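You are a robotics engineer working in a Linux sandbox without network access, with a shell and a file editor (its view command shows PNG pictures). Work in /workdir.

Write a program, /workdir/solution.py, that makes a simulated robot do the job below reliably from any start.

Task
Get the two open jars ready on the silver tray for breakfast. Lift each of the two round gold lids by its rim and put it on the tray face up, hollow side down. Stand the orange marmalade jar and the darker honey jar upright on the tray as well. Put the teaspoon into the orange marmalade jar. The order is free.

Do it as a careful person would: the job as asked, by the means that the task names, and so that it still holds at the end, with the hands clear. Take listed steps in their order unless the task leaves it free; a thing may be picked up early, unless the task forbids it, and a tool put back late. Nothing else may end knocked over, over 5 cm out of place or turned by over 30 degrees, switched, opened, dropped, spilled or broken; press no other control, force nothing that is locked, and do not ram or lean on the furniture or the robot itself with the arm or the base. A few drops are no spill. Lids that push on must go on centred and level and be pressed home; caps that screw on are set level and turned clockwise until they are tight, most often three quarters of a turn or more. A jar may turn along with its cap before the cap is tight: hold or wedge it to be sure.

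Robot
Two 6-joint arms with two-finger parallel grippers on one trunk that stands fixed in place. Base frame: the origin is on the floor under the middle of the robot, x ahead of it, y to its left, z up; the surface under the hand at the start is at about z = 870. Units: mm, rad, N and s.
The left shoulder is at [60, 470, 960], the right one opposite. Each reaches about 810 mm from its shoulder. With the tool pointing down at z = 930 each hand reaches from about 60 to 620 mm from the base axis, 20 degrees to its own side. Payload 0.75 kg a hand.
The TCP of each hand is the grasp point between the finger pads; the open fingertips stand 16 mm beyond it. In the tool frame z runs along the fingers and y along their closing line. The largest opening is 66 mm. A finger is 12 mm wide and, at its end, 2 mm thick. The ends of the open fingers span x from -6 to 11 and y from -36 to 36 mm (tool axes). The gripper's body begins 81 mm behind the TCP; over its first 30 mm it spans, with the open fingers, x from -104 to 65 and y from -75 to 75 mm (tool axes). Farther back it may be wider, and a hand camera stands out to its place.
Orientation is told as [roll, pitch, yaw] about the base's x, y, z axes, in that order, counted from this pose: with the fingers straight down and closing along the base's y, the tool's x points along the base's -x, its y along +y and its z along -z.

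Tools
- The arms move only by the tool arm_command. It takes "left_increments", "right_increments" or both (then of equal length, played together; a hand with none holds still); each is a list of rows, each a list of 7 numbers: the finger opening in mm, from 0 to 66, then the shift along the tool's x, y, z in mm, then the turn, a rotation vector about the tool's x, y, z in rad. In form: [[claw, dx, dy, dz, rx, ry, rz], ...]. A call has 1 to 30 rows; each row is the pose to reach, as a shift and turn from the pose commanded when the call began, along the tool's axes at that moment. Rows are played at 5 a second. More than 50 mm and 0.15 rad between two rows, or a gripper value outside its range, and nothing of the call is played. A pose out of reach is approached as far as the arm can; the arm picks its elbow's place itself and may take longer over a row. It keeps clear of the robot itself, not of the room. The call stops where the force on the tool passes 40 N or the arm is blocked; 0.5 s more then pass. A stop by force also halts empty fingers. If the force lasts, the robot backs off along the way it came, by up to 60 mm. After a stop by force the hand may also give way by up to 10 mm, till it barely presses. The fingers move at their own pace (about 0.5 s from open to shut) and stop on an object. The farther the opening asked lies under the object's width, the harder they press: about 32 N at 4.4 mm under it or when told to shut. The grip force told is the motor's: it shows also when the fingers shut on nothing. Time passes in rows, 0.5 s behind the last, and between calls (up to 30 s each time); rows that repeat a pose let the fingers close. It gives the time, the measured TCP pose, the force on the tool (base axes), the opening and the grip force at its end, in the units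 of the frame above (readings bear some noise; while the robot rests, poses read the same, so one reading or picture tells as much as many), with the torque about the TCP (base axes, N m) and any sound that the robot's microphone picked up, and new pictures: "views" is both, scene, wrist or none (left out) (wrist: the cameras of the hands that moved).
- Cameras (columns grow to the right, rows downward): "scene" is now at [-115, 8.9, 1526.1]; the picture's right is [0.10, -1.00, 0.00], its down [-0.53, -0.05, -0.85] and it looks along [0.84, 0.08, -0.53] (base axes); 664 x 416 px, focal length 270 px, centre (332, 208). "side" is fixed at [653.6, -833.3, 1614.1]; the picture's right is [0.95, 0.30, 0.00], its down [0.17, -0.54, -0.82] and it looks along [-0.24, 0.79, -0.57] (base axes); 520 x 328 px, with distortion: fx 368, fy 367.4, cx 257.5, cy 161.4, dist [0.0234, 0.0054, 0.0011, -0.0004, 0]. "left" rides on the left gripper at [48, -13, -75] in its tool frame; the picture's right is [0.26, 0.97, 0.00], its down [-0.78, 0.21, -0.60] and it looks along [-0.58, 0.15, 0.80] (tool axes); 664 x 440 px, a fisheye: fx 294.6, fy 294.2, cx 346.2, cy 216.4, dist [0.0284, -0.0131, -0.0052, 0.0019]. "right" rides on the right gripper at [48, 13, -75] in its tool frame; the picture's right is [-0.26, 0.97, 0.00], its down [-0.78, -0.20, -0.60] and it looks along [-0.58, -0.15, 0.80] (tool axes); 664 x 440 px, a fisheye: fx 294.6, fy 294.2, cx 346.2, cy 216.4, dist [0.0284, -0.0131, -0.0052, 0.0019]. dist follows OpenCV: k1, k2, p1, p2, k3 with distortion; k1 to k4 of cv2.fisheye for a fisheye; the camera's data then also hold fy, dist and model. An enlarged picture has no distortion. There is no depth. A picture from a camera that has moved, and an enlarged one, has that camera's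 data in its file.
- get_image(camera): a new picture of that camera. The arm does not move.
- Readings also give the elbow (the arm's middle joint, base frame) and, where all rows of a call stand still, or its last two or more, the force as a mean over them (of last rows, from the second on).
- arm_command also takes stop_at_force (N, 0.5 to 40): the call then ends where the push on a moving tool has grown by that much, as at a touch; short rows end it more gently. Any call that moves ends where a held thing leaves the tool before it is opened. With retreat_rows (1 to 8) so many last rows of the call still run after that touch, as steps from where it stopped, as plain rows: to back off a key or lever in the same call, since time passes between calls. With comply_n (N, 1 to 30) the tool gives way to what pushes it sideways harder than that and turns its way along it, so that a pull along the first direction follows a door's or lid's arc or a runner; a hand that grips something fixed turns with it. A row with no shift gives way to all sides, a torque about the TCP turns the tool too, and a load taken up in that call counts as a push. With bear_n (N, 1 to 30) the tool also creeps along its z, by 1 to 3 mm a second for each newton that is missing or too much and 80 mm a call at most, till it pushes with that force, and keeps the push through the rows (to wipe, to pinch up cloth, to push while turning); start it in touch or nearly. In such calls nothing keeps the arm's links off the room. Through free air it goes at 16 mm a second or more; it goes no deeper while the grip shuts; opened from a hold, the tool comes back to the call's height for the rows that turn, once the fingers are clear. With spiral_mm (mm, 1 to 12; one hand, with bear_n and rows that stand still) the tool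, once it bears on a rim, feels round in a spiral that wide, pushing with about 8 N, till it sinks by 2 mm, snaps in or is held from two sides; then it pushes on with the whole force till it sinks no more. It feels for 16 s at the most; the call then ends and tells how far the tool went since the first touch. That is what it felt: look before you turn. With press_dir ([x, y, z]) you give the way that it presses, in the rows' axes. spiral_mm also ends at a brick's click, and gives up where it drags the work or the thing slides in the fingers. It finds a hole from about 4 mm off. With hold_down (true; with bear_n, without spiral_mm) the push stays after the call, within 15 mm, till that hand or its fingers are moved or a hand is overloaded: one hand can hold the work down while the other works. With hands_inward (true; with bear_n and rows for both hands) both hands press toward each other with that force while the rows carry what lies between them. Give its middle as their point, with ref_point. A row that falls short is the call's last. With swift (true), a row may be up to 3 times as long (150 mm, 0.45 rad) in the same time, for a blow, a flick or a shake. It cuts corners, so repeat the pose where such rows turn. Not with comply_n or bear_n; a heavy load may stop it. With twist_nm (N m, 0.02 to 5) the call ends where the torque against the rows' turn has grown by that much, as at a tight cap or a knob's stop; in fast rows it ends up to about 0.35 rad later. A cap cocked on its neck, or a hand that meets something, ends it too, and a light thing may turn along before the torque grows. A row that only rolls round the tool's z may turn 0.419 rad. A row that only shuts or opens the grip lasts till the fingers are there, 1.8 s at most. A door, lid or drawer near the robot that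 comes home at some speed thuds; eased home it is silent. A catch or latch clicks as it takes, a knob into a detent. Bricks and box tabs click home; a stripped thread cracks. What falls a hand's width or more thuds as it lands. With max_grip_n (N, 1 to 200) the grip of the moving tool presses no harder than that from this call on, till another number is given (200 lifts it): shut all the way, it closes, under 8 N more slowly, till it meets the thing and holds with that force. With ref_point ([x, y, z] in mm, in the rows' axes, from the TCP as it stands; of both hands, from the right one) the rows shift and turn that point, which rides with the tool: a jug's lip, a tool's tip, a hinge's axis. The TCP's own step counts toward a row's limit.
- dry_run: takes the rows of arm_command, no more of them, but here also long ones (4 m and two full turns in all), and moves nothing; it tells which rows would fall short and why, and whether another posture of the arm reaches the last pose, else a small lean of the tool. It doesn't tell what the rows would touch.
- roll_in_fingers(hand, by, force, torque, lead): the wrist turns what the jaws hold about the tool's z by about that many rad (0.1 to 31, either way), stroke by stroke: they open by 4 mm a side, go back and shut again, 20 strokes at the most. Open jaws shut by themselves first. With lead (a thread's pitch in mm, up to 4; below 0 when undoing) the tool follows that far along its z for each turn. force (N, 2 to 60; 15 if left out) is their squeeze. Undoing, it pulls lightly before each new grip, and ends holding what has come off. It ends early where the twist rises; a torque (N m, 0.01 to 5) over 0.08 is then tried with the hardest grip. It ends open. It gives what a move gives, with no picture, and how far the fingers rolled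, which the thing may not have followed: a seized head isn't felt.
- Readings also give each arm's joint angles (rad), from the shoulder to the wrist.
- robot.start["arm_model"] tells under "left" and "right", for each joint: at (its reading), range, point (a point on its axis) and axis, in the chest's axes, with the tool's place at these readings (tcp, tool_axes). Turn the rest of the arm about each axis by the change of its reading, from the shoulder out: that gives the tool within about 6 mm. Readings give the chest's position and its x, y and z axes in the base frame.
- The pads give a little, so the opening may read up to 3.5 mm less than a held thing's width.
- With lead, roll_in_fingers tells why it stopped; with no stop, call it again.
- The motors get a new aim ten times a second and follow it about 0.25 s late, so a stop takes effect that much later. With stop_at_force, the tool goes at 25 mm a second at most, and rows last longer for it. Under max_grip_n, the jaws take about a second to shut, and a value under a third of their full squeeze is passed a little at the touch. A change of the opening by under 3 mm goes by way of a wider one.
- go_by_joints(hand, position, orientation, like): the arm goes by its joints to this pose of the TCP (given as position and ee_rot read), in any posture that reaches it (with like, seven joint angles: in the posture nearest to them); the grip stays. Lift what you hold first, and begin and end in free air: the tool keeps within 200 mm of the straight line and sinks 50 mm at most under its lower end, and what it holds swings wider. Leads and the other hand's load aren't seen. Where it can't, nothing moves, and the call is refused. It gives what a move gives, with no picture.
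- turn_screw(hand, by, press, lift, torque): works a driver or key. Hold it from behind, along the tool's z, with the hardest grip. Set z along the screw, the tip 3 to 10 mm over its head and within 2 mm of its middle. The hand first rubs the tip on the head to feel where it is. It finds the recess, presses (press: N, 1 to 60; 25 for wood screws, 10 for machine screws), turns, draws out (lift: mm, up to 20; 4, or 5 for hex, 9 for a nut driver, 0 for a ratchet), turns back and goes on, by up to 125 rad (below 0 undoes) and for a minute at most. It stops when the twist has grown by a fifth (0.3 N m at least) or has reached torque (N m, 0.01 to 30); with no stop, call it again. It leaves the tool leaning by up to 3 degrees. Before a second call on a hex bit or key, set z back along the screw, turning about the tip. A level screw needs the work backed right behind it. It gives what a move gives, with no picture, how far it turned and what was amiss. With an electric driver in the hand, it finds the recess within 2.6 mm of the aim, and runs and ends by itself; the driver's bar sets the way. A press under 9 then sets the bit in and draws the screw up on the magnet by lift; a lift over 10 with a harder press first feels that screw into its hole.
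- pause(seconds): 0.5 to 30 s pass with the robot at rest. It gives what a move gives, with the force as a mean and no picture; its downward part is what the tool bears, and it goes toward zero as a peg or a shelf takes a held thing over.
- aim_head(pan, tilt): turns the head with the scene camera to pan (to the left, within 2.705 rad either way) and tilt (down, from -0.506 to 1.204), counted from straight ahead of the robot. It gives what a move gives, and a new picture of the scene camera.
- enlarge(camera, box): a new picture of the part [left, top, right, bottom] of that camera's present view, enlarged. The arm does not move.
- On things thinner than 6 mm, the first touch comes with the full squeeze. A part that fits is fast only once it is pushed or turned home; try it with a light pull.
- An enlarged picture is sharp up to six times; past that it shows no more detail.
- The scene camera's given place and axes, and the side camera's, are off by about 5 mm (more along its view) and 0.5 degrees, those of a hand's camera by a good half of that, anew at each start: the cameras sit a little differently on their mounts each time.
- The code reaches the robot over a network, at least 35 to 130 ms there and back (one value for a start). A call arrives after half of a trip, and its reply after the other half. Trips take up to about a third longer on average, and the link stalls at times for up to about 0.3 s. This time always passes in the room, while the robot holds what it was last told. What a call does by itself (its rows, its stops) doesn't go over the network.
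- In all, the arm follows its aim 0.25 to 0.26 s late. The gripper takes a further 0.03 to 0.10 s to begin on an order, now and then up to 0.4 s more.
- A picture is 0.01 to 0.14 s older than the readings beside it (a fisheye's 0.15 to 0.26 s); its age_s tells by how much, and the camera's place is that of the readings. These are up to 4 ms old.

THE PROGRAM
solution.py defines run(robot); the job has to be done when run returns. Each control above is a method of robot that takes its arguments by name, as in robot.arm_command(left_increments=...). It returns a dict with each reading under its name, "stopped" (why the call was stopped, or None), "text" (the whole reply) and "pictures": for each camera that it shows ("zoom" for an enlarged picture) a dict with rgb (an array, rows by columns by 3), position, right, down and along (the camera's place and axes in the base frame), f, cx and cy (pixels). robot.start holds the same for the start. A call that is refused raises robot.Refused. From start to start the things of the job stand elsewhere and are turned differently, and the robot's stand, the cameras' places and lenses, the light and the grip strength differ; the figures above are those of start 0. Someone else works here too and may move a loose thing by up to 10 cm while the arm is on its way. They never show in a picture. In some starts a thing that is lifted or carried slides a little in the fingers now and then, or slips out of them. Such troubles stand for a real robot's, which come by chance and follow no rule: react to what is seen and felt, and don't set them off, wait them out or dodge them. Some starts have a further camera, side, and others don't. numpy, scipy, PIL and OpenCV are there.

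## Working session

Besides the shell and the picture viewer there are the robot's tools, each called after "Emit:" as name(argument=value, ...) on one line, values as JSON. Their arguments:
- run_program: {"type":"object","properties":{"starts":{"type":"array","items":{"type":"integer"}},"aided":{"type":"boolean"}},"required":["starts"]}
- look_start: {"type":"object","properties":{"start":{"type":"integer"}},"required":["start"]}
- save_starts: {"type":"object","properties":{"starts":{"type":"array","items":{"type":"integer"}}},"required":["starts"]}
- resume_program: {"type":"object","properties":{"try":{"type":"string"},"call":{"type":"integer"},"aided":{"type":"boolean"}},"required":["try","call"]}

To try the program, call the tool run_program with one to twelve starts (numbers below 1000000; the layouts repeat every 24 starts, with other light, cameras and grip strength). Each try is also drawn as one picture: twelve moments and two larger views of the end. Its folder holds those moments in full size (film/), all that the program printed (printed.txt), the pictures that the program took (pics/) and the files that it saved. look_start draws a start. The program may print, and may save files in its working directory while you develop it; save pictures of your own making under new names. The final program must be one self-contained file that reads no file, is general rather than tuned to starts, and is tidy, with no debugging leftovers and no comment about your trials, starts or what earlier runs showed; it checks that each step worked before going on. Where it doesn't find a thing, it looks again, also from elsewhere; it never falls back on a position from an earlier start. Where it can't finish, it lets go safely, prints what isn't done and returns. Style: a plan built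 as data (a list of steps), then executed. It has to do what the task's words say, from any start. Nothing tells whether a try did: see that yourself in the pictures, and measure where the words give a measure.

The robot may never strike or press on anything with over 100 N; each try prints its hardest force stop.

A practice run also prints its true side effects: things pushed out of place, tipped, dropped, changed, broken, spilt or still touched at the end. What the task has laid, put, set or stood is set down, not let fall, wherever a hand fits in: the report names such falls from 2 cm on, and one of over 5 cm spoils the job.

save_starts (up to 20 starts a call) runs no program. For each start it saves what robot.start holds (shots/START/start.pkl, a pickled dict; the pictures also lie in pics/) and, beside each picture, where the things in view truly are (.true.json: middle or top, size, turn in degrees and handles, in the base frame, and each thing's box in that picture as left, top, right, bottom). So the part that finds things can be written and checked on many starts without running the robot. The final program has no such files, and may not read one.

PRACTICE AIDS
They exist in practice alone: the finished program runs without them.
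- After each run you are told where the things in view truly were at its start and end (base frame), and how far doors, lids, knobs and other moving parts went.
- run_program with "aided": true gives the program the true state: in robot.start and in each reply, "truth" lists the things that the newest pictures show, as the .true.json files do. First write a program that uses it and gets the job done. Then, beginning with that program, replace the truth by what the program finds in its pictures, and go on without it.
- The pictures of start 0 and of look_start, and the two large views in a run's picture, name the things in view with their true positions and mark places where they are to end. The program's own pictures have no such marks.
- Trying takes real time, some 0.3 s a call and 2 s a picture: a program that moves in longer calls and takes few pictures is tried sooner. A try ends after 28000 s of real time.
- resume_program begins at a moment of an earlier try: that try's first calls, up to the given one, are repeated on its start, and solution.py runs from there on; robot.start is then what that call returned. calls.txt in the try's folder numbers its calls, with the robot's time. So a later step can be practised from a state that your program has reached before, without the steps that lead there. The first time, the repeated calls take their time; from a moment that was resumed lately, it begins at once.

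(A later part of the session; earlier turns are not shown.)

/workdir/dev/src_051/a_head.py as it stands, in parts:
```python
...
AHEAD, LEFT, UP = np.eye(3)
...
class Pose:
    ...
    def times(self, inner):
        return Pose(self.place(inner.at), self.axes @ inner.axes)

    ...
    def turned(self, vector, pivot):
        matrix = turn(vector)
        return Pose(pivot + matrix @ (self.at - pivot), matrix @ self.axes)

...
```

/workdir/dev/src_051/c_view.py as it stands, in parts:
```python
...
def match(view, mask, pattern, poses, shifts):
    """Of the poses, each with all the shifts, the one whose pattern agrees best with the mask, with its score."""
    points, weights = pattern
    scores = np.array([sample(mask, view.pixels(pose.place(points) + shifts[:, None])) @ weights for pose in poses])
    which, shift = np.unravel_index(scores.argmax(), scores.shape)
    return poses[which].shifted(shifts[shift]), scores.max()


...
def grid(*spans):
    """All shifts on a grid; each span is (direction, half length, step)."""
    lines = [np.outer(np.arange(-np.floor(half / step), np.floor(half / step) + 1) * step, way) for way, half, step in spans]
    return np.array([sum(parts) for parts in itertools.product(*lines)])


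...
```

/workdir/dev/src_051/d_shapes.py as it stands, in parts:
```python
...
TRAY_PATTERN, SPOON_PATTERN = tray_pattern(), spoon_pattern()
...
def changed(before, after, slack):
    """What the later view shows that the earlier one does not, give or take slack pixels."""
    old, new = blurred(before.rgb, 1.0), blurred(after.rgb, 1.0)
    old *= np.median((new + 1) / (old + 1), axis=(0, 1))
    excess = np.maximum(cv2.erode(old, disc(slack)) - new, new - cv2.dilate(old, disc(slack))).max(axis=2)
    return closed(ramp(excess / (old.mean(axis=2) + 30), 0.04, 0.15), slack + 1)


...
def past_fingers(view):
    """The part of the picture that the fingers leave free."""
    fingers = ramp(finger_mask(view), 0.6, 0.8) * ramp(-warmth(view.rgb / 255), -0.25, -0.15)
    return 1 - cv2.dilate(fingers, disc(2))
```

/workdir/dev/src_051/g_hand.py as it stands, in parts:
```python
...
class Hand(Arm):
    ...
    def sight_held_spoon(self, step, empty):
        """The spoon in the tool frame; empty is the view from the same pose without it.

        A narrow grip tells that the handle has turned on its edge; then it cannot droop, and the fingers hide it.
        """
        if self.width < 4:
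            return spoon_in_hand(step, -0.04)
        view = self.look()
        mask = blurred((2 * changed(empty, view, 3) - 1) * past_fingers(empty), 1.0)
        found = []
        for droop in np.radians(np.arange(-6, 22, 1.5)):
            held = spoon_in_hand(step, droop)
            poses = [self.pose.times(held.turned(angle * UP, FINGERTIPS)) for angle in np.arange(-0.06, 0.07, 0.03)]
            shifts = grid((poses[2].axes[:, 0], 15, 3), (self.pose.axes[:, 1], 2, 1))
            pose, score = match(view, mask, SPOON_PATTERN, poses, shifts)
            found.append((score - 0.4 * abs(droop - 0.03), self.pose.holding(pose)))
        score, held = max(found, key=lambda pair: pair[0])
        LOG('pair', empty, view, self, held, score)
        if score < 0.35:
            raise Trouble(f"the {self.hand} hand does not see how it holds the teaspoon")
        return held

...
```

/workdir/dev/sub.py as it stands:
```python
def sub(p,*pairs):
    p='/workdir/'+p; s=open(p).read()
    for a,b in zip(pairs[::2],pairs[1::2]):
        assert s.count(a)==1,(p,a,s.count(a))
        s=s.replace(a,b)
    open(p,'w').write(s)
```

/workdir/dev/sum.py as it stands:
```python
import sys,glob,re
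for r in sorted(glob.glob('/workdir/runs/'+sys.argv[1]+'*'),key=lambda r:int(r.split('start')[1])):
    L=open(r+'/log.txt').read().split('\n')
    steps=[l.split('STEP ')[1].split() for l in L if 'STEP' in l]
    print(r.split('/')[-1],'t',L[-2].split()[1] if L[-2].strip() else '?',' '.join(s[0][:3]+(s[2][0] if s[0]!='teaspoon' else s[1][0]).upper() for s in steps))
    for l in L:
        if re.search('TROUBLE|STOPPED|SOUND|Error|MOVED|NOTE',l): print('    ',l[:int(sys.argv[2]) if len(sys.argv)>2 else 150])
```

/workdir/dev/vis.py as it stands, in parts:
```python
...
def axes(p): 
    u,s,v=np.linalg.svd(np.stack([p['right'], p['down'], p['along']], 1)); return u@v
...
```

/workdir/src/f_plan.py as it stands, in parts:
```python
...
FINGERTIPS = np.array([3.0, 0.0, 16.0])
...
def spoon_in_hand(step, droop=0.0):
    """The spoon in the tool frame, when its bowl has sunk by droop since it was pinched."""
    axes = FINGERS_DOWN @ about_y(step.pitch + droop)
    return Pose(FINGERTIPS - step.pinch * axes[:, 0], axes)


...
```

View /workdir/dev/m.png

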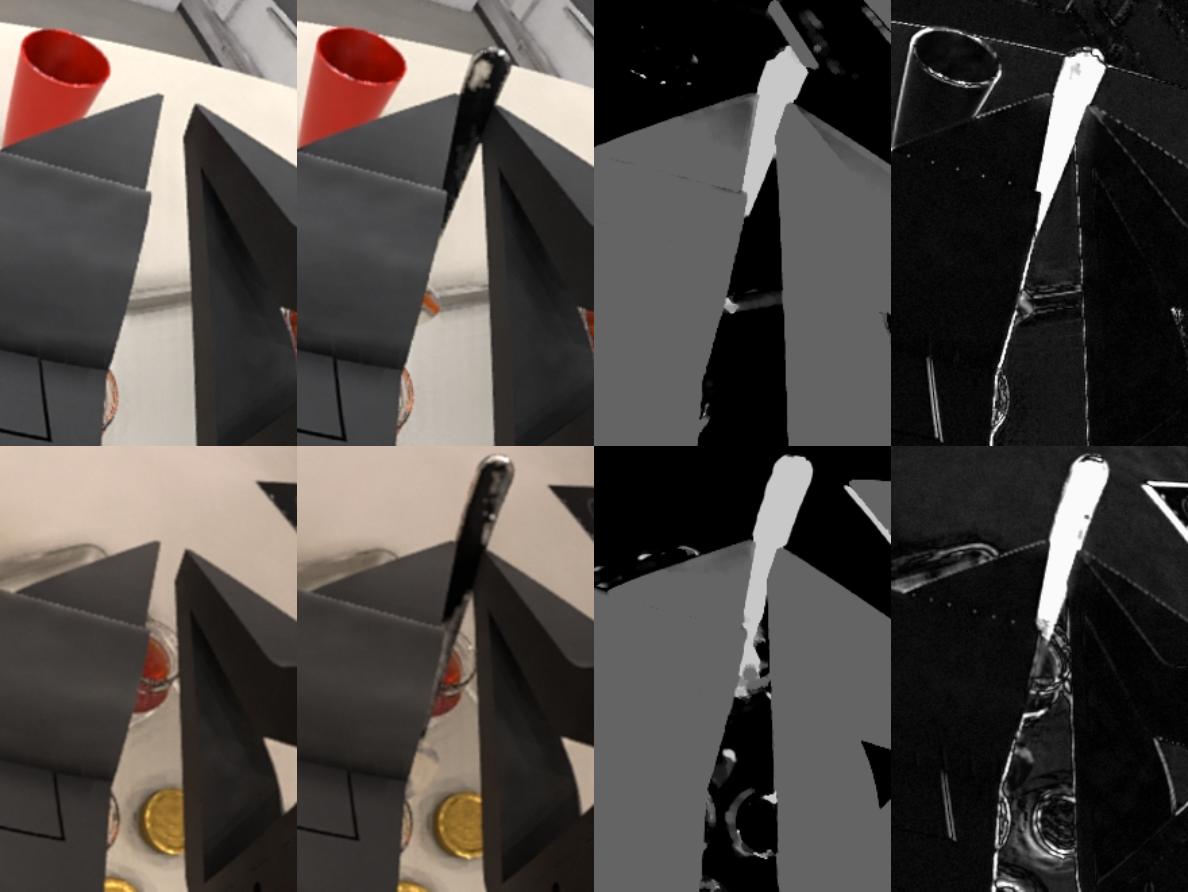

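```bash
cd /workdir && python - <<'E'
exec(open('dev/sub.py').read())
sub('src/g_hand.py','''(2 * changed(empty, view, 3) - 1) * past_fingers(empty)''','''(2 * changed(empty, view, 3) - 0.4) * past_fingers(empty)''',
'''            held = spoon_in_hand(step, droop)
            poses = [self.pose.times(held.turned(angle * UP, FINGERTIPS)) for angle in np.arange(-0.06, 0.07, 0.03)]
            shifts = grid((poses[2].axes[:, 0], 15, 3), (self.pose.axes[:, 1], 2, 1))
            pose, score = match(view, mask, SPOON_PATTERN, poses, shifts)
            found.append((score - 0.4 *''','''            pose = self.pose.times(spoon_in_hand(step, droop))
            pose, score = match(view, mask, SPOON_PATTERN, [pose], grid((pose.axes[:, 0], 15, 3), (pose.axes[:, 1], 2, 1)))
            found.append((score - 0.5 *''')
E
python dev/ev47.py | tr '|' '\n' | awk '{split($2,a,"/"); d=a[1]-a[2]; if (d>4||d<-4||a[1]>8||$3<0.6) printf "%s | ",$0}'; echo; sed -n '/STEP teaspoon/,$p' runs/052_start115/log.txt | sed -n '10,24p' | cut -c1-200;  sed -n '/STEP teaspoon/,$p' runs/052_start116/log.txt | cut -c1-200 | head -24
```

```text
 033:23:175 3/-5 0.7 !!  |  037:23:29 1/-5 0.6  |  040:69:59 -2/39 1.3 !!  |  045:73:170 -6/1 0.6  |  047:73:171 10/9 0.7  |  047:76:151 17/13 0.9  |  048:88:209 10/10 1.5  |  050:100:178 2/-3 1.2  |  050:105:177 1/6 1.4  |  051:112:187 12/nan 1.2  |  051:96:163 6/nan 0.6  |  052:120:160 11/13 1.2  |   | 
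153   281 STEP teaspoon left 0 0.0 0.0 -51
156   296  sight marmalade jar sup 0.89 vis 1.00 cov 0.62 at [634.4 147.8 880.2] moved [-1.4 -2.  10.2] tilt [-0.5  0.8] mount 1.00 true [634.0, 147.0] foot [874.0, 977.0] tilt 0 yaw -122.0
158   298  sight marmalade jar sup 0.85 vis 1.00 cov 0.47 at [634.8 148.3 879.2] moved [ 0.4  0.5 -1. ] tilt [-1.   0.7] mount 1.00 true [634.0, 147.0] foot [874.0, 977.0] tilt 0 yaw -122.0
165   311  spoon 0.80 [309.  33. 878.] moved [-1. -5.  8.] yaw -90.2 true [312.0, 37.0] foot [869.0, 885.0] tilt 5 yaw -90.0
167   313  spoon 0.74 [309.  34. 876.] moved [ 0.  1. -2.] yaw -91.0 true [312.0, 37.0] foot [869.0, 885.0] tilt 5 yaw -90.0
174   322   touch [  0.6  -3.6  -7.7 -11.4 -15.2 -17.1 -17.2]
176   325   spoon gripped err [ 0.3  0.3 -2.9] deg [-0.2 -0.5 -0.2] w 8.2 F [5.7 0.2 0.2] q [-1.0, 0.45, 1.52, 0.0, 1.17, 0.59]
177   327   look spoon lifted true [311.0, 40.0] foot [869.0, 885.0] tilt 5 yaw -90.0
181   333   look spoon left true [311.0, 40.0] foot [869.0, 885.0] tilt 5 yaw -90.0
181   333 TROUBLE the teaspoon is not in the left hand
186   341 scene sec [481. 147.][3. 2.] mar [636. 150.][2. 3.] cup [848. 178.] tra [588. 106.][-3.  2.] fir [483.  50.][3. 3.] hon [563.  44.][-0.  1.] tea [310.  40.][-1.  0.] 0.96 /0.57/0.9 0.63 /0.7
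186   341 STEP teaspoon left 0 0.0 0.0 -38
189   355  sight marmalade jar sup 0.90 vis 1.00 cov 0.56 at [634.3 147.6 880.1] moved [-1.6 -2.2 10.1] tilt [-0.8  0.9] mount 1.00 true [634.0, 147.0] foot [874.0, 977.0] tilt 0 yaw -122.0
191   357  sight marmalade jar sup 0.85 vis 1.00 cov 0.43 at [634.8 148.2 878.5] moved [ 0.5  0.6 -1.6] tilt [-1.2  0.8] mount 1.00 true [634.0, 147.0] foot [874.0, 977.0] tilt 0 yaw -122.0
198   371  spoon 0.80 [308.  36. 874.] moved [-2. -4.  4.] yaw -91.0 true [311.0, 40.0] foot [869.0, 885.0] tilt 5 yaw -90.0
128   228 STEP teaspoon left 0 0.0 0.0 -51
131   240  sight marmalade jar sup 0.99 vis 1.00 cov 0.88 at [594.1 167.9 877.1] moved [-17.4  -5.9   7.1] tilt [0.7 1.5] mount 1.00 true [594.0, 167.0] foot [874.0, 977.0] tilt 0 yaw 46.0
133   242  sight marmalade jar sup 0.89 vis 1.00 cov 0.73 at [597.2 169.2 876.7] moved [ 3.2  1.3 -0.4] tilt [-0.9 -1.3] mount 1.00 true [594.0, 167.0] foot [874.0, 977.0] tilt 0 yaw 46.0
139   253  spoon 0.81 [345.  364.5 870. ] moved [-11. -10.   0.] yaw 63.4 true [345.0, 365.0] foot [870.0, 884.0] tilt 0 yaw 63.0
141   255  spoon 0.75 [346.  365.5 870. ] moved [1. 1. 0.] yaw 62.6 true [345.0, 365.0] foot [870.0, 884.0] tilt 0 yaw 63.0
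147   264   touch [  1.6  -2.6  -7.  -11.6 -13.7 -13.7]
149   266   spoon gripped err [ 1.4 -0.2  0.4] deg [-0.1 -0.4 -0.1] w 8.0 F [0.1 0.2 0.2] q [-0.51, -0.01, 2.2, 0.0, 0.94, -1.6]
150   268   look spoon lifted true [341.0, 363.0] foot [867.0, 888.0] tilt 13 yaw 63.0
154   275   look spoon left true [341.0, 363.0] foot [867.0, 888.0] tilt 13 yaw 63.0
154   275 TROUBLE the teaspoon is not in the left hand
159   282 scene mar [611. 174.][17.  7.] sec [448.  80.][14.  7.] cup [903. 205.] tra [550. 138.][7. 7.] tea [352. 372.][10. 10.] hon [527.  84.][14.  7.] fir [467. 157.][15.  8.] 0.96 /0.85/0.7 0.59 
159   282 STEP teaspoon left 0 0.0 0.0 -51
162   294  sight marmalade jar sup 0.67 vis 1.00 cov 0.88 at [595.  168.4 877.2] moved [-16.5  -5.3   7.2] tilt [0.2 1.2] mount 1.00 true [594.0, 167.0] foot [874.0, 977.0] tilt 0 yaw 46.0
164   296  sight marmalade jar sup 0.88 vis 1.00 cov 0.76 at [597.1 169.6 876.8] moved [ 2.1  1.2 -0.5] tilt [-0.9 -1.4] mount 1.00 true [594.0, 167.0] foot [874.0, 977.0] tilt 0 yaw 46.0
170   308  spoon 0.79 [341.5 364.5 866. ] moved [-10.  -8.  -4.] yaw 64.3 true [341.0, 363.0] foot [867.0, 888.0] tilt 13 yaw 63.0
172   310  spoon 0.80 [342.5 365.5 866. ] moved [1. 1. 0.] yaw 64.3 true [341.0, 363.0] foot [867.0, 888.0] tilt 13 yaw 63.0
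178   319 STOPPED stopped in row 5 (left hand): the force on the tool passed its limit at 43 N (the readings are from after the stop); the commanded pose is now the measured one
178   319   touch [ 1.6 -3.  -6.8 -9.7 -9.6]
180   322   spoon gripped err [2.6 0.6 4.8] deg [-0.  -1.  -0.2] w 7.9 F [-1.9 -1.2  0. ] q [-0.51, -0.02, 2.21, 0.0, 0.93, -1.63]
181   324   look spoon lifted true [340.0, 364.0] foot [894.0, 914.0] tilt 11 yaw 65.0
184   332   pair 1.09 tilt 74 [ 3. -0. 16.] true [606.0, 146.0] foot [1009.0, 1151.0] tilt 79 yaw 112.0
185   334   dip err [ 0.9 -0.1 -2.4] deg [-0.  0. -0.] w 7.8 F [2.8 0.8 7.5] q [-0.54, 0.32, 1.51, 0.0, -0.01, -2.97]
185   334   look dip true [607.0, 149.0] foot [983.0, 1126.0] tilt 80 yaw 110.0
186   334   below 0.93 area 2080
```

```bash
cd /workdir && sed -i 's/np.radians(np.arange(-6, 22, 1.5))/np.radians(np.arange(-3, 22, 1.5))/' src/g_hand.py && python dev/ev47.py | tr '|' '\n' | awk '{split($2,a,"/"); d=a[1]-a[2]; if (d>4||d<-4||a[1]>8||$3<0.6) printf "%s | ",$0}'; sh dev/build.sh
```

```text
 033:23:175 3/-5 0.7 !!  |  037:23:29 1/-5 0.6  |  040:69:59 -2/39 1.3 !!  |  047:73:171 10/9 0.7  |  047:76:151 17/13 0.9  |  048:88:209 10/10 1.5  |  050:100:178 2/-3 1.2  |  050:105:177 1/6 1.4  |  051:112:187 12/nan 1.2  |  051:96:163 6/nan 0.6  |  052:120:160 11/13 1.2  |   | 
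```

Emit:
run_program(starts=[119,122,123,124,125,126,127,128,129,130,131,132], aided=true)

```text
start 119: the program ran to its end; ended at 447 s after 237 calls; force stops 0; side effects: none; picture: runs/053_start119/film.png
truly, at the start (base frame, mm): lid middle [470.0, 149.0, 877.0], turned -180.0 degrees; baking tray middle [586.0, -125.0, 879.0], turned 3.0 degrees; lid middle [470.0, -371.0, 877.0], turned -180.0 degrees; honey jar middle [667.0, -487.0, 918.0], turned -66.0 degrees; orange marmalade jar middle [706.0, 170.0, 921.0], turned 79.0 degrees; teaspoon middle [338.0, 113.0, 877.0], turned -152.0 degrees
truly, at the end (base frame, mm): lid middle [474.0, -78.0, 881.0], turned 166.0 degrees; baking tray middle [586.0, -125.0, 879.0], turned 3.0 degrees; lid middle [499.0, -154.0, 881.0], turned -157.0 degrees; honey jar middle [608.0, -156.0, 922.0], turned -37.0 degrees; orange marmalade jar middle [555.0, -58.0, 925.0], turned 56.0 degrees; teaspoon middle [560.0, -60.0, 943.0], turned 173.0 degrees; hob power key middle [399.0, -875.0, 874.0], slid to -0.0 (shut 0.0, open 2.0); hob minus key middle [399.0, -915.0, 874.0], slid to -0.0 (shut 0.0, open 2.0)
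truly, parts that move: hob power key slides from 0 (shut) to 2 (open) mm: -0 at the start, -0 to -0 on the way, -0 at the end; hob minus key slides from 0 (shut) to 2 (open) mm: -0 at the start, -0 to -0 on the way, -0 at the end; island upper wide drawer slides from 0 (shut) to 430 (open) mm: 0 at the start, 0 to 0 on the way, 0 at the end
Lids and jars are on the tray, the teaspoon is in the marmalade.

start 122: the program ran to its end; ended at 414 s after 213 calls; force stops 0; side effects: none; picture: runs/053_start122/film.png
truly, at the start (base frame, mm): lid middle [470.0, 164.0, 877.0], turned 180.0 degrees; baking tray middle [596.0, -141.0, 879.0], turned -3.0 degrees; lid middle [470.0, -356.0, 877.0], turned 180.0 degrees; honey jar middle [666.0, -478.0, 918.0], turned -40.0 degrees; orange marmalade jar middle [724.0, 230.0, 921.0], turned -118.0 degrees; teaspoon middle [316.0, 86.0, 877.0], turned 72.0 degrees
truly, at the end (base frame, mm): lid middle [483.0, -87.0, 881.0], turned 165.0 degrees; baking tray middle [596.0, -141.0, 879.0], turned -3.0 degrees; lid middle [552.0, -166.0, 881.0], turned -164.0 degrees; honey jar middle [652.0, -184.0, 922.0], turned -15.0 degrees; orange marmalade jar middle [566.0, -96.0, 925.0], turned -146.0 degrees; teaspoon middle [577.0, -96.0, 945.0], turned -154.0 degrees; hob power key middle [399.0, -925.0, 874.0], slid to -0.0 (shut 0.0, open 2.0)
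truly, parts that move: hob power key slides from 0 (shut) to 2 (open) mm: -0 at the start, -0 to -0 on the way, -0 at the end; island upper wide drawer slides from 0 (shut) to 430 (open) mm: 0 at the start, 0 to 0 on the way, 0 at the end
Lids and jars are on the tray, the teaspoon is in the marmalade.

start 123: the program ran to its end; ended at 803 s after 414 calls; force stops 3, the hardest at 40 N; side effects: none; picture: runs/053_start123/film.png
truly, at the start (base frame, mm): lid middle [470.0, -39.0, 877.0], turned -180.0 degrees; baking tray middle [560.0, -299.0, 879.0], turned -90.0 degrees; lid middle [470.0, -559.0, 877.0], turned -180.0 degrees; honey jar middle [740.0, -561.0, 918.0], turned -34.0 degrees; orange marmalade jar middle [627.0, 76.0, 921.0], turned 118.0 degrees; teaspoon middle [310.0, -279.0, 877.0], turned 61.0 degrees
truly, at the end (base frame, mm): lid middle [529.0, -186.0, 881.0], turned 164.0 degrees; baking tray middle [560.0, -299.0, 879.0], turned -90.0 degrees; lid middle [516.0, -385.0, 881.0], turned -158.0 degrees; honey jar middle [632.0, -420.0, 922.0], turned -24.0 degrees; orange marmalade jar middle [596.0, -267.0, 925.0], turned 82.0 degrees; teaspoon middle [603.0, -274.0, 945.0], turned 143.0 degrees
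truly, parts that move: island upper wide drawer slides from 0 (shut) to 430 (open) mm: 0 at the start, 0 to 0 on the way, 0 at the end
Lids and jars are on the tray, the teaspoon is in the marmalade.

start 124: the program ran to its end; ended at 354 s after 191 calls; force stops 0; side effects: none; picture: runs/053_start124/film.png
truly, at the start (base frame, mm): lid middle [470.0, 200.0, 877.0], turned 180.0 degrees; baking tray middle [560.0, -60.0, 879.0], turned -90.0 degrees; lid middle [470.0, -320.0, 877.0], turned 180.0 degrees; honey jar middle [639.0, -460.0, 918.0], turned 69.0 degrees; orange marmalade jar middle [579.0, 256.0, 921.0], turned -62.0 degrees; teaspoon middle [340.0, 93.0, 877.0], turned -159.0 degrees
truly, at the end (base frame, mm): lid middle [533.0, 20.0, 881.0], turned 170.0 degrees; baking tray middle [560.0, -60.0, 879.0], turned -90.0 degrees; lid middle [507.0, -171.0, 881.0], turned -167.0 degrees; honey jar middle [612.0, -169.0, 922.0], turned 99.0 degrees; orange marmalade jar middle [508.0, -55.0, 925.0], turned -90.0 degrees; teaspoon middle [513.0, -60.0, 943.0], turned 148.0 degrees
truly, parts that move: hob power key slides from 0 (shut) to 2 (open) mm: -0 at the start, -0 to -0 on the way, -0 at the end; island upper wide drawer slides from 0 (shut) to 430 (open) mm: 0 at the start, 0 to 0 on the way, 0 at the end
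Lids and jars are on the tray, the teaspoon is in the marmalade.

start 125: the program ran to its end; ended at 358 s after 191 calls; force stops 0; side effects: none; picture: runs/053_start125/film.png
truly, at the start (base frame, mm): lid middle [470.0, 205.0, 877.0], turned 180.0 degrees; baking tray middle [560.0, -55.0, 879.0], turned -90.0 degrees; lid middle [470.0, -315.0, 877.0], turned 180.0 degrees; honey jar middle [584.0, -445.0, 918.0], turned 123.0 degrees; orange marmalade jar middle [624.0, 350.0, 921.0], turned -155.0 degrees; teaspoon middle [327.0, -49.0, 877.0], turned 44.0 degrees
truly, at the end (base frame, mm): lid middle [533.0, 23.0, 881.0], turned 168.0 degrees; baking tray middle [560.0, -55.0, 879.0], turned -90.0 degrees; lid middle [510.0, -170.0, 881.0], turned -167.0 degrees; honey jar middle [607.0, -168.0, 922.0], turned 150.0 degrees; orange marmalade jar middle [506.0, -75.0, 925.0], turned 167.0 degrees; teaspoon middle [512.0, -71.0, 943.0], turned -123.0 degrees; hob power key middle [399.0, -875.0, 874.0], slid to -0.0 (shut 0.0, open 2.0)
truly, parts that move: hob power key slides from 0 (shut) to 2 (open) mm: -0 at the start, -0 to -0 on the way, -0 at the end; hob minus key slides from 0 (shut) to 2 (open) mm: -0 at the start, -0 to -0 on the way, -0 at the end; island upper wide drawer slides from 0 (shut) to 430 (open) mm: 0 at the start, 0 to 0 on the way, 0 at the end
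Lids and jars are on the tray, the teaspoon is in the marmalade.

start 126: the program ran to its end; ended at 376 s after 193 calls; force stops 0; side effects: none; picture: runs/053_start126/film.png
truly, at the start (base frame, mm): lid middle [470.0, 142.0, 877.0], turned 180.0 degrees; baking tray middle [584.0, -129.0, 879.0], turned 91.0 degrees; lid middle [470.0, -378.0, 877.0], turned 180.0 degrees; honey jar middle [557.0, -466.0, 918.0], turned 18.0 degrees; orange marmalade jar middle [615.0, 244.0, 921.0], turned 155.0 degrees; teaspoon middle [340.0, 38.0, 877.0], turned 170.0 degrees
truly, at the end (base frame, mm): lid middle [530.0, -234.0, 881.0], turned 134.0 degrees; baking tray middle [584.0, -129.0, 879.0], turned 91.0 degrees; lid middle [555.0, -144.0, 881.0], turned -159.0 degrees; honey jar middle [633.0, -250.0, 922.0], turned 38.0 degrees; orange marmalade jar middle [532.0, -17.0, 925.0], turned 131.0 degrees; teaspoon middle [540.0, -21.0, 944.0], turned 158.0 degrees
truly, parts that move: island upper wide drawer slides from 0 (shut) to 430 (open) mm: 0 at the start, 0 to 0 on the way, 0 at the end
Lids and jars are on the tray, the teaspoon is in the marmalade.

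start 127: the program ran to its end; ended at 333 s after 173 calls; force stops 0; side effects: none; picture: runs/053_start127/film.png
truly, at the start (base frame, mm): lid middle [470.0, 212.0, 877.0], turned -180.0 degrees; baking tray middle [560.0, -48.0, 879.0], turned -90.0 degrees; lid middle [470.0, -308.0, 877.0], turned -180.0 degrees; honey jar middle [746.0, -283.0, 918.0], turned -2.0 degrees; orange marmalade jar middle [734.0, 234.0, 921.0], turned -39.0 degrees; teaspoon middle [318.0, 116.0, 877.0], turned 47.0 degrees
truly, at the end (base frame, mm): lid middle [504.0, 63.0, 881.0], turned 169.0 degrees; baking tray middle [560.0, -48.0, 879.0], turned -90.0 degrees; lid middle [526.0, -74.0, 881.0], turned -163.0 degrees; honey jar middle [600.0, -163.0, 922.0], turned 14.0 degrees; orange marmalade jar middle [599.0, -14.0, 925.0], turned -61.0 degrees; teaspoon middle [605.0, -18.0, 943.0], turned 116.0 degrees; hob power key middle [399.0, -875.0, 874.0], slid to -0.0 (shut 0.0, open 2.0); hob minus key middle [399.0, -915.0, 874.0], slid to -0.0 (shut 0.0, open 2.0)
truly, parts that move: hob power key slides from 0 (shut) to 2 (open) mm: -0 at the start, -0 to -0 on the way, -0 at the end; hob minus key slides from 0 (shut) to 2 (open) mm: -0 at the start, -0 to -0 on the way, -0 at the end; island upper wide drawer slides from 0 (shut) to 430 (open) mm: 0 at the start, 0 to 0 on the way, 0 at the end
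Lids and jars are on the tray, the teaspoon is in the marmalade.

start 128: the program ran to its end; ended at 379 s after 211 calls; force stops 0; side effects: none; picture: runs/053_start128/film.png
truly, at the start (base frame, mm): lid middle [470.0, 453.0, 877.0], turned -180.0 degrees; baking tray middle [560.0, 193.0, 879.0], turned -90.0 degrees; lid middle [470.0, -67.0, 877.0], turned -180.0 degrees; honey jar middle [562.0, -149.0, 918.0], turned 68.0 degrees; orange marmalade jar middle [734.0, 457.0, 921.0], turned 32.0 degrees; teaspoon middle [366.0, 151.0, 877.0], turned -89.0 degrees
truly, at the end (base frame, mm): lid middle [527.0, 215.0, 881.0], turned 154.0 degrees; baking tray middle [560.0, 193.0, 879.0], turned -90.0 degrees; lid middle [532.0, 80.0, 881.0], turned -167.0 degrees; honey jar middle [595.0, 150.0, 922.0], turned 131.0 degrees; orange marmalade jar middle [592.0, 291.0, 925.0], turned 15.0 degrees; teaspoon middle [602.0, 292.0, 945.0], turned -130.0 degrees; hob power key middle [399.0, -825.0, 874.0], slid to -0.0 (shut 0.0, open 2.0); hob minus key middle [399.0, -865.0, 874.0], slid to -0.0 (shut 0.0, open 2.0); hob plus key middle [399.0, -905.0, 874.0], slid to -0.0 (shut 0.0, open 2.0)
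truly, parts that move: hob power key slides from 0 (shut) to 2 (open) mm: -0 at the start, -0 to -0 on the way, -0 at the end; hob minus key slides from 0 (shut) to 2 (open) mm: -0 at the start, -0 to -0 on the way, -0 at the end; hob plus key slides from 0 (shut) to 2 (open) mm: -0 at the start, -0 to -0 on the way, -0 at the end; island upper wide drawer slides from 0 (shut) to 430 (open) mm: 0 at the start, 0 to 0 on the way, 0 at the end
Lids and jars are on the tray, the teaspoon is in the marmalade.

start 129: the program ran to its end; ended at 310 s after 165 calls; force stops 0; side effects: none; picture: runs/053_start129/film.png
truly, at the start (base frame, mm): lid middle [470.0, 240.0, 877.0], turned 180.0 degrees; baking tray middle [560.0, -20.0, 879.0], turned -90.0 degrees; lid middle [470.0, -280.0, 877.0], turned 180.0 degrees; honey jar middle [637.0, -335.0, 918.0], turned -61.0 degrees; orange marmalade jar middle [560.0, 316.0, 921.0], turned 70.0 degrees; teaspoon middle [359.0, 206.0, 877.0], turned -91.0 degrees
truly, at the end (base frame, mm): lid middle [506.0, 61.0, 881.0], turned 166.0 degrees; baking tray middle [560.0, -20.0, 879.0], turned -90.0 degrees; lid middle [529.0, -48.0, 881.0], turned -164.0 degrees; honey jar middle [585.0, -128.0, 922.0], turned -42.0 degrees; orange marmalade jar middle [604.0, 90.0, 925.0], turned 46.0 degrees; teaspoon middle [612.0, 84.0, 944.0], turned 167.0 degrees
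truly, parts that move: island upper wide drawer slides from 0 (shut) to 430 (open) mm: 0 at the start, 0 to 0 on the way, 0 at the end
Lids and jars are on the tray, the teaspoon is in the marmalade.

start 130: the program ran to its end; ended at 303 s after 162 calls; force stops 0; side effects: none; picture: runs/053_start130/film.png
truly, at the start (base frame, mm): lid middle [470.0, 355.0, 877.0], turned -180.0 degrees; baking tray middle [571.0, 110.0, 879.0], turned -87.0 degrees; lid middle [470.0, -165.0, 877.0], turned -180.0 degrees; honey jar middle [653.0, -224.0, 918.0], turned 177.0 degrees; orange marmalade jar middle [638.0, 389.0, 921.0], turned -83.0 degrees; teaspoon middle [321.0, 130.0, 877.0], turned 21.0 degrees
truly, at the end (base frame, mm): lid middle [546.0, 132.0, 881.0], turned 162.0 degrees; baking tray middle [571.0, 110.0, 879.0], turned -87.0 degrees; lid middle [522.0, -1.0, 881.0], turned -171.0 degrees; honey jar middle [616.0, 2.0, 922.0], turned -166.0 degrees; orange marmalade jar middle [633.0, 192.0, 925.0], turned -100.0 degrees; teaspoon middle [637.0, 186.0, 944.0], turned 107.0 degrees; hob power key middle [399.0, -875.0, 874.0], slid to -0.0 (shut 0.0, open 2.0); hob minus key middle [399.0, -915.0, 874.0], slid to -0.0 (shut 0.0, open 2.0)
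truly, parts that move: hob power key slides from 0 (shut) to 2 (open) mm: -0 at the start, -0 to -0 on the way, -0 at the end; hob minus key slides from 0 (shut) to 2 (open) mm: -0 at the start, -0 to -0 on the way, -0 at the end; island upper wide drawer slides from 0 (shut) to 430 (open) mm: 0 at the start, 0 to 0 on the way, 0 at the end
Lids and jars are on the tray, the teaspoon is in the marmalade.

start 131: the program ran to its end; ended at 340 s after 185 calls; force stops 0; side effects: none; picture: runs/053_start131/film.png
truly, at the start (base frame, mm): lid middle [470.0, 175.0, 877.0], turned -180.0 degrees; baking tray middle [560.0, -85.0, 879.0], turned -90.0 degrees; lid middle [470.0, -345.0, 877.0], turned -180.0 degrees; honey jar middle [699.0, -341.0, 918.0], turned -30.0 degrees; orange marmalade jar middle [697.0, 243.0, 921.0], turned 43.0 degrees; teaspoon middle [348.0, 69.0, 877.0], turned 50.0 degrees
truly, at the end (base frame, mm): lid middle [504.0, 23.0, 881.0], turned 170.0 degrees; baking tray middle [560.0, -85.0, 879.0], turned -90.0 degrees; lid middle [528.0, -166.0, 881.0], turned -165.0 degrees; honey jar middle [599.0, -99.0, 922.0], turned -8.0 degrees; orange marmalade jar middle [599.0, 27.0, 925.0], turned 29.0 degrees; teaspoon middle [605.0, 21.0, 944.0], turned 115.0 degrees; hob power key middle [399.0, -875.0, 874.0], slid to -0.0 (shut 0.0, open 2.0); hob minus key middle [399.0, -915.0, 874.0], slid to -0.0 (shut 0.0, open 2.0)
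truly, parts that move: hob power key slides from 0 (shut) to 2 (open) mm: -0 at the start, -0 to -0 on the way, -0 at the end; hob minus key slides from 0 (shut) to 2 (open) mm: -0 at the start, -0 to -0 on the way, -0 at the end; island upper wide drawer slides from 0 (shut) to 430 (open) mm: 0 at the start, 0 to 0 on the way, 0 at the end
Lids and jars are on the tray, the teaspoon is in the marmalade.

start 132: the program ran to its end; ended at 314 s after 174 calls; force stops 0; side effects: none; picture: runs/053_start132/film.png
truly, at the start (base frame, mm): lid middle [470.0, -118.0, 877.0], turned -180.0 degrees; baking tray middle [594.0, -372.0, 879.0], turned -1.0 degrees; lid middle [470.0, -638.0, 877.0], turned -180.0 degrees; honey jar middle [704.0, -616.0, 918.0], turned 159.0 degrees; orange marmalade jar middle [695.0, -158.0, 921.0], turned 154.0 degrees; teaspoon middle [286.0, -182.0, 877.0], turned 91.0 degrees
truly, at the end (base frame, mm): lid middle [596.0, -329.0, 881.0], turned 154.0 degrees; baking tray middle [594.0, -372.0, 879.0], turned -1.0 degrees; lid middle [498.0, -346.0, 881.0], turned -142.0 degrees; honey jar middle [718.0, -381.0, 922.0], turned 177.0 degrees; orange marmalade jar middle [550.0, -409.0, 925.0], turned 135.0 degrees; teaspoon middle [557.0, -407.0, 943.0], turned 158.0 degrees
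truly, parts that move: island upper wide drawer slides from 0 (shut) to 430 (open) mm: 0 at the start, 0 to 0 on the way, 0 at the end
Lids and jars are on the tray, the teaspoon is in the marmalade.
```

```bash
cd /workdir; python dev/sum.py 053 150; python dev/dips3.py 053 | cut -c1-50
```

```text
053_start119 t 446 firR honR secL marL marL teaL teaL
     110   204 TROUBLE the left hand does not see the marmalade jar where it was
     160   302 MOVED teaspoon [338.0, 113.0, 877.0] -> [410.0, 138.0, 877.0] yaw -152.0 -> -150.0 tilt 0
     173   318 MOVED teaspoon [413.0, 139.0, 877.0] -> [406.0, 139.0, 878.0] yaw -150.0 -> -147.0 tilt 1
     191   355 TROUBLE the marmalade jar is not under the teaspoon
     227   426 MOVED orange marmalade jar [551.0, -57.0, 925.0] -> [555.0, -58.0, 925.0] yaw 57.0 -> 56.0 tilt 0
053_start122 t 413 secL firR honR marL marL teaR teaR
     113   214 TROUBLE the left hand does not see the marmalade jar where it was
     165   318 MOVED teaspoon [316.0, 86.0, 877.0] -> [313.0, -5.0, 877.0] yaw 72.0 -> 71.0 tilt 18
     169   324 TROUBLE the right hand does not see the teaspoon where it was
053_start123 t 803 firR secR honR firR honR honR honR firR secR marL marR teaR
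      90   160 STOPPED stopped in row 5 (right hand): the force on the tool passed its limit at 40 N (the readings are from after the stop); the commanded 
     104   185 TROUBLE the right arm was stopped: stopped in row 5 (right hand): the force on the tool passed its limit at 40 N (the readings are from afte
     160   292 STOPPED stopped in row 6 (right hand): the force on the tool passed its limit at 40 N (the readings are from after the stop); the commanded 
     175   320 TROUBLE the right arm was stopped: stopped in row 6 (right hand): the force on the tool passed its limit at 40 N (the readings are from afte
     176   324 TROUBLE the right arm fell short of its goal
     177   326 TROUBLE the right arm fell short of its goal
     178   327 TROUBLE the right arm fell short of its goal
     201   392 STOPPED stopped in row 5 (right hand): the force on the tool passed its limit at 40 N (the readings are from after the stop); the commanded 
     216   419 TROUBLE the right arm was stopped: stopped in row 5 (right hand): the force on the tool passed its limit at 40 N (the readings are from afte
053_start124 t 354 honR secL marL firR teaL teaL
     145   262 MOVED teaspoon [340.0, 93.0, 877.0] -> [377.0, 164.0, 877.0] yaw -159.0 -> -161.0 tilt 13
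     149   267 TROUBLE the left hand does not see the teaspoon where it was
053_start125 t 358 honR secL firR marL teaR teaR
     141   265 MOVED teaspoon [327.0, -49.0, 877.0] -> [336.0, 29.0, 877.0] yaw 44.0 -> 53.0 tilt 12
     145   270 TROUBLE the right hand does not see the teaspoon where it was
     185   347 STOPPED stopped in row 6 (right hand): the arm was blocked; the commanded pose is now the measured one
     185   347 TROUBLE the right arm was stopped: stopped in row 6 (right hand): the arm was blocked; the commanded pose is now the measured one
053_start126 t 376 firR honR marL secL secR teaL
053_start127 t 332 firR marL secL honR teaL
053_start128 t 379 secL firL marL honR honL teaL
053_start129 t 310 firR honR marL secL teaL
053_start130 t 302 secR firL marL honR teaL
053_start131 t 339 firR secL honR marL marL teaL
     107   198 STOPPED stopped in row 7 (left hand): the held thing left the tool; the commanded pose is now the measured one
     111   206 TROUBLE the left arm was stopped: stopped in row 7 (left hand): the held thing left the tool; the commanded pose is now the measured one
053_start132 t 314 honR firR secR marR teaR
12 apparent tilt mean [-0.4  0. ] sd [ 2.5  2.4] s
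radial  0 mean 8.2 sd 8.8 max 33.2 const twist lef
radial  1 mean 1.7 sd 2.3 max 5.1 const twist left
radial  2 mean 0.6 sd 1.8 max 3.7 const twist left
radial  3 mean 11.9 sd 4.4 max 17.3 const twist le
lateral 0 mean 4.4 sd 7.7 max 24.9 const twist lef
lateral 1 mean 3.1 sd 6.4 max 19.9 const twist lef
lateral 2 mean 1.0 sd 4.1 max 10.3 const twist lef
lateral 3 mean -2.2 sd 10.0 max 19.1 const twist l
```

```bash
cd /workdir && grep -E 'STEP|drawn|lifted err|gripped err|carried err|STOPPED|TROUBLE|look (lifted|down)|touch|down err' runs/053_start123/log.txt | sed -n '14,80p' | cut -c1-175; awk '($1>=86 && $1<=92)' runs/053_start123/joints.txt | cut -c1-130
```

```text
 61   116   touch [  1.8  -3.4  -6.9 -10.1 -10.1 -10.1]
 62   118   down err [2.7 0.2 1.8] deg [ 0.2 -1.1 -0.3] w 59.3 F [-1.3  0.8 -2.6] q [0.55, 0.47, 1.55, 0.01, 0.69, -0.16]
 62   118   look down true [530.0, -187.0] foot [874.0, 889.0] tilt 0 yaw 164.0
 71   131 STEP honey jar right 75 0.0 0 [ 594.2 -408.9  870. ]
 87   154   gripped err [-0.7 -0.1  0.3] deg [-0.3 -0.3  0. ] w 53.2 F [6.4 0.9 0.2] q [-0.09, 0.65, 1.47, 0.0, -0.31, -0.03]
 89   158   lifted err [ 0.6 -0.   0. ] deg [-0.3 -0.1 -0.1] w 53.2 F [-12.9   1.2 -10.8] q [-0.09, 0.65, 1.31, 0.0, -0.15, -0.03]
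 89   158   look lifted true [761.0, -559.0] foot [910.0, 1006.0] tilt 1 yaw -34.0
 90   160 STOPPED stopped in row 5 (right hand): the force on the tool passed its limit at 40 N (the readings are from after the stop); the commanded pose is now the measured 
 99   177   touch [ 11.4   4.8  -0.6  -3.4  -8.6 -13.2 -15.4 -15.2]
100   178   down err [-31.9 -18.6  -2.9] deg [ 0.1 -2.3 -0.9] w 53.2 F [-17.8   1.6  -1.7] q [-0.13, 0.63, 1.54, -0.02, -0.42, -0.04]
100   178   look down true [730.0, -581.0] foot [869.0, 970.0] tilt 3 yaw -36.0
104   185 TROUBLE the right arm was stopped: stopped in row 5 (right hand): the force on the tool passed its limit at 40 N (the readings are from after the stop); the commande
109   193 STEP first lid right 25 0.0 0 [ 496.7 -379.3  870. ]
121   236   gripped err [0.1 1.1 1.3] deg [ 0.1 -0.   0.1] w 58.0 F [-0.7  0.8 -0.1] q [0.17, 0.24, 1.91, -0.0, 0.56, -0.14]
123   240   lifted err [-0.6  0.5 -0.9] deg [0.3 0.2 0.1] w 58.0 F [-0.5  0.8 -9.1] q [0.17, 0.19, 1.85, -0.0, 0.67, -0.13]
123   240   look lifted true [521.0, -393.0] foot [909.0, 924.0] tilt 0 yaw -158.0
124   241   carried err [ 1.   0.3 -0.3] deg [ 0.3  0.1 -0.1] w 58.0 F [16.9 -0.6 -1.4] q [0.2, 0.17, 1.88, -0.0, 0.67, -0.13]
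131   250   touch [  1.2  -2.9  -7.  -10.6 -14.9 -16.2 -16.5]
132   251   down err [ 3.  -0.3 -4.3] deg [-0.3 -1.  -0.2] w 58.0 F [-3.4 -0.6 -2.6] q [0.2, 0.23, 1.93, 0.01, 0.53, -0.13]
132   251   look down true [517.0, -386.0] foot [874.0, 889.0] tilt 1 yaw -158.0
141   264 STEP honey jar right 65 0.0 0 [ 594.2 -408.9  870. ]
157   287   gripped err [-0.1 -1.6  0.5] deg [-0.1  0.1 -0.2] w 54.2 F [4.1 1.  0.6] q [-0.13, 0.61, 1.42, 0.0, -0.07, -0.05]
159   291   lifted err [-0.   1.1 -0.8] deg [ 0.  -0.1  0.2] w 53.1 F [-12.4   2.1 -11.7] q [-0.13, 0.61, 1.28, -0.01, 0.07, -0.06]
159   291   look lifted true [748.0, -584.0] foot [908.0, 1004.0] tilt 0 yaw -35.0
160   292 STOPPED stopped in row 6 (right hand): the force on the tool passed its limit at 40 N (the readings are from after the stop); the commanded pose is now the measured 
170   312   touch [  8.8   6.1   0.6  -4.1  -7.2 -11.3 -14.5 -13.8 -13.6]
171   313   down err [-21.9  35.3  -1.6] deg [ 0.3 -2.3  0.4] w 53.1 F [-16.4   2.3  -2.4] q [-0.06, 0.61, 1.45, 0.06, -0.14, -0.02]
171   313   look down true [736.0, -551.0] foot [870.0, 968.0] tilt 1 yaw -35.0
175   320 TROUBLE the right arm was stopped: stopped in row 6 (right hand): the force on the tool passed its limit at 40 N (the readings are from after the stop); the commande
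176   324 TROUBLE the right arm fell short of its goal
177   326 TROUBLE the right arm fell short of its goal
178   327 TROUBLE the right arm fell short of its goal
182   336 STEP honey jar right 65 0.0 0 [ 594.2 -408.9  870. ]
198   386   gripped err [-0.3 -0.5  2.3] deg [ 0.3 -0.5 -0.2] w 53.2 F [12.9  1.4  0.7] q [-0.09, 0.61, 1.43, 0.0, -0.08, -0.04]
200   390   lifted err [ 0.3 -1.6 -0.6] deg [-0.1 -0.   0. ] w 53.2 F [-12.8   0.9 -11. ] q [-0.09, 0.61, 1.28, -0.0, 0.08, -0.05]
200   390   look lifted true [752.0, -555.0] foot [909.0, 1005.0] tilt 1 yaw -35.0
201   392 STOPPED stopped in row 5 (right hand): the force on the tool passed its limit at 40 N (the readings are from after the stop); the commanded pose is now the measured 
211   411   touch [  8.8   3.8  -0.1  -5.   -8.6 -12.3 -15.2 -15.1 -15.4]
212   412   down err [-26.8  -4.9  -3.2] deg [ 0.2 -2.4  0.1] w 53.1 F [-12.9   0.1  -1.1] q [-0.1, 0.59, 1.5, -0.02, -0.19, -0.05]
212   412   look down true [730.0, -560.0] foot [869.0, 970.0] tilt 3 yaw -35.0
216   419 TROUBLE the right arm was stopped: stopped in row 5 (right hand): the force on the tool passed its limit at 40 N (the readings are from after the stop); the commande
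221   427 STEP honey jar right 45 0.0 30 [ 594.2 -408.9  870. ]
233   474   gripped err [-0.2  0.   2.2] deg [ 0.2 -0.1  0.1] w 53.5 F [ 3.8  0.  -0.3] q [-0.11, 0.65, 1.13, -0.0, 0.53, -0.07]
234   478   drawn err [1.  0.6 0.4] deg [ 0.1 -0.4  0.1] w 53.2 F [27.4  0.1 -2.4] q [-0.11, 0.54, 1.32, -0.0, 0.44, -0.07]
236   482   lifted err [-25.    0.8   0.7] deg [-0.  -0.   0.4] w 53.2 F [-13.    0.4 -12.5] q [-0.11, 0.55, 1.17, -0.0, 0.59, -0.07]
236   482   look lifted true [715.0, -555.0] foot [910.0, 1007.0] tilt 1 yaw -35.0
237   486   carried err [ 1.3 -0.4 -1.1] deg [ 0.2 -0.1 -0.2] w 53.2 F [23.1  0.5 -5.2] q [0.11, 0.29, 1.59, 0.0, 0.43, -0.07]
244   496   touch [  1.8  -3.7  -6.6 -10.1 -12.2 -12.6 -13.2]
245   497   down err [-10.6   2.7  -1.1] deg [ 0.2 -2.  -0.3] w 53.2 F [-4.4 -1.8 -3.4] q [0.12, 0.29, 1.73, 0.01, 0.25, -0.06]
245   497   look down true [632.0, -420.0] foot [874.0, 970.0] tilt 0 yaw -24.0
254   511 STEP first lid right 25 0.0 0 [ 496.3 -379.1  870. ]
266   546   gripped err [0.5 1.  1.5] deg [ 0.1 -0.4  0.1] w 58.0 F [ 0.4  2.2 -0.3] q [0.19, 0.24, 1.92, -0.0, 0.55, -0.14]
268   550   lifted err [-0.6  0.5 -1.3] deg [0.  0.3 0.2] w 58.0 F [-0.8 -0.7 -9.4] q [0.19, 0.18, 1.87, -0.0, 0.67, -0.14]
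268   550   look lifted true [516.0, -385.0] foot [909.0, 924.0] tilt 1 yaw -157.0
269   551   carried err [0.9 0.4 0.3] deg [ 0.  -0.1  0.4] w 58.0 F [17.   0.6 -1. ] q [0.2, 0.17, 1.88, -0.0, 0.67, -0.14]
276   560   touch [  0.9  -3.2  -7.3 -11.1 -15.5 -16.3 -16.2]
277   560   down err [ 3.1 -0.1 -4.2] deg [-0.1 -1.2 -0.3] w 58.0 F [ 2.9 -0.9 -0.1] q [0.2, 0.23, 1.94, 0.0, 0.52, -0.14]
277   560   look down true [516.0, -385.0] foot [874.0, 889.0] tilt 1 yaw -158.0
286   573 STEP second lid right 25 0.0 0 [ 514.3 -183.5  870. ]
296   590   gripped err [-0.3  0.2  0.1] deg [-0.1  0.2 -0.2] w 59.2 F [4.8 0.  0.5] q [0.55, 0.48, 1.53, 0.0, 0.72, -0.15]
298   594   lifted err [-1.2 -0.2 -1.3] deg [-0.   0.3 -0.2] w 59.2 F [-0.8 -0.6 -8.4] q [0.55, 0.43, 1.48, 0.0, 0.82, -0.15]
298   594   look lifted true [529.0, -188.0] foot [909.0, 924.0] tilt 0 yaw 165.0
299   595   carried err [0.6 0.  0.6] deg [-0.1  0.1 -0.1] w 59.2 F [22.2 -0.2 -1.2] q [0.55, 0.42, 1.49, 0.0, 0.82, -0.15]
306   605   touch [  1.5  -2.6  -6.4 -12.2 -15.6 -16.3 -16.6]
307   606   down err [ 2.3 -0.1 -4.7] deg [-0.1 -0.7 -0.1] w 59.2 F [ 4.7  0.3 -1. ] q [0.55, 0.47, 1.54, 0.01, 0.7, -0.15]
307   606   look down true [529.0, -186.0] foot [874.0, 888.0] tilt 0 yaw 164.0
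316   619 STEP marmalade jar left 65 0.0 0 [525. -40. 870.]
86 r n 2 q   -89   646  1468     5  -306   -28 | lag     1    29     7     2     3     2 | z 961.3 F [6.3 0.9 0. ]
87 r n 4 q   -91   646  1468     2  -307   -35 | lag     0    28     7    -1     3    -5 | z 961.6 F [6.4 0.9 0.2]
88 r n 7 q   -90   647  1431     0  -266   -31 | lag     0    45    22     0    10    -2 | z 969.9 F [-12.3   0.7 -10.3]
89 r n 7 q   -90   647  1314     3  -152   -33 | lag     0    46    23     2     8    -3 | z 1001.6 F [-12.9   1.2 -10.8]
90 r n19 q   -71   646  1378     0  -174   -33 | lag  -207   364  -461    -1   220    -6 | z 977.1 F [-22.2   0.2  -4. ]
91 r n 7 q   -93   646  1307     3  -166   -36 | lag     0    46    11     1     3    -3 | z 1008.4 F [-15.3  -0.4  -9.9]
92 r n 7 q   -93   646  1397    11  -279   -32 | lag     0    44   -17     9    19     3 | z 989.0 F [11.  -1.1 -1.4]
```

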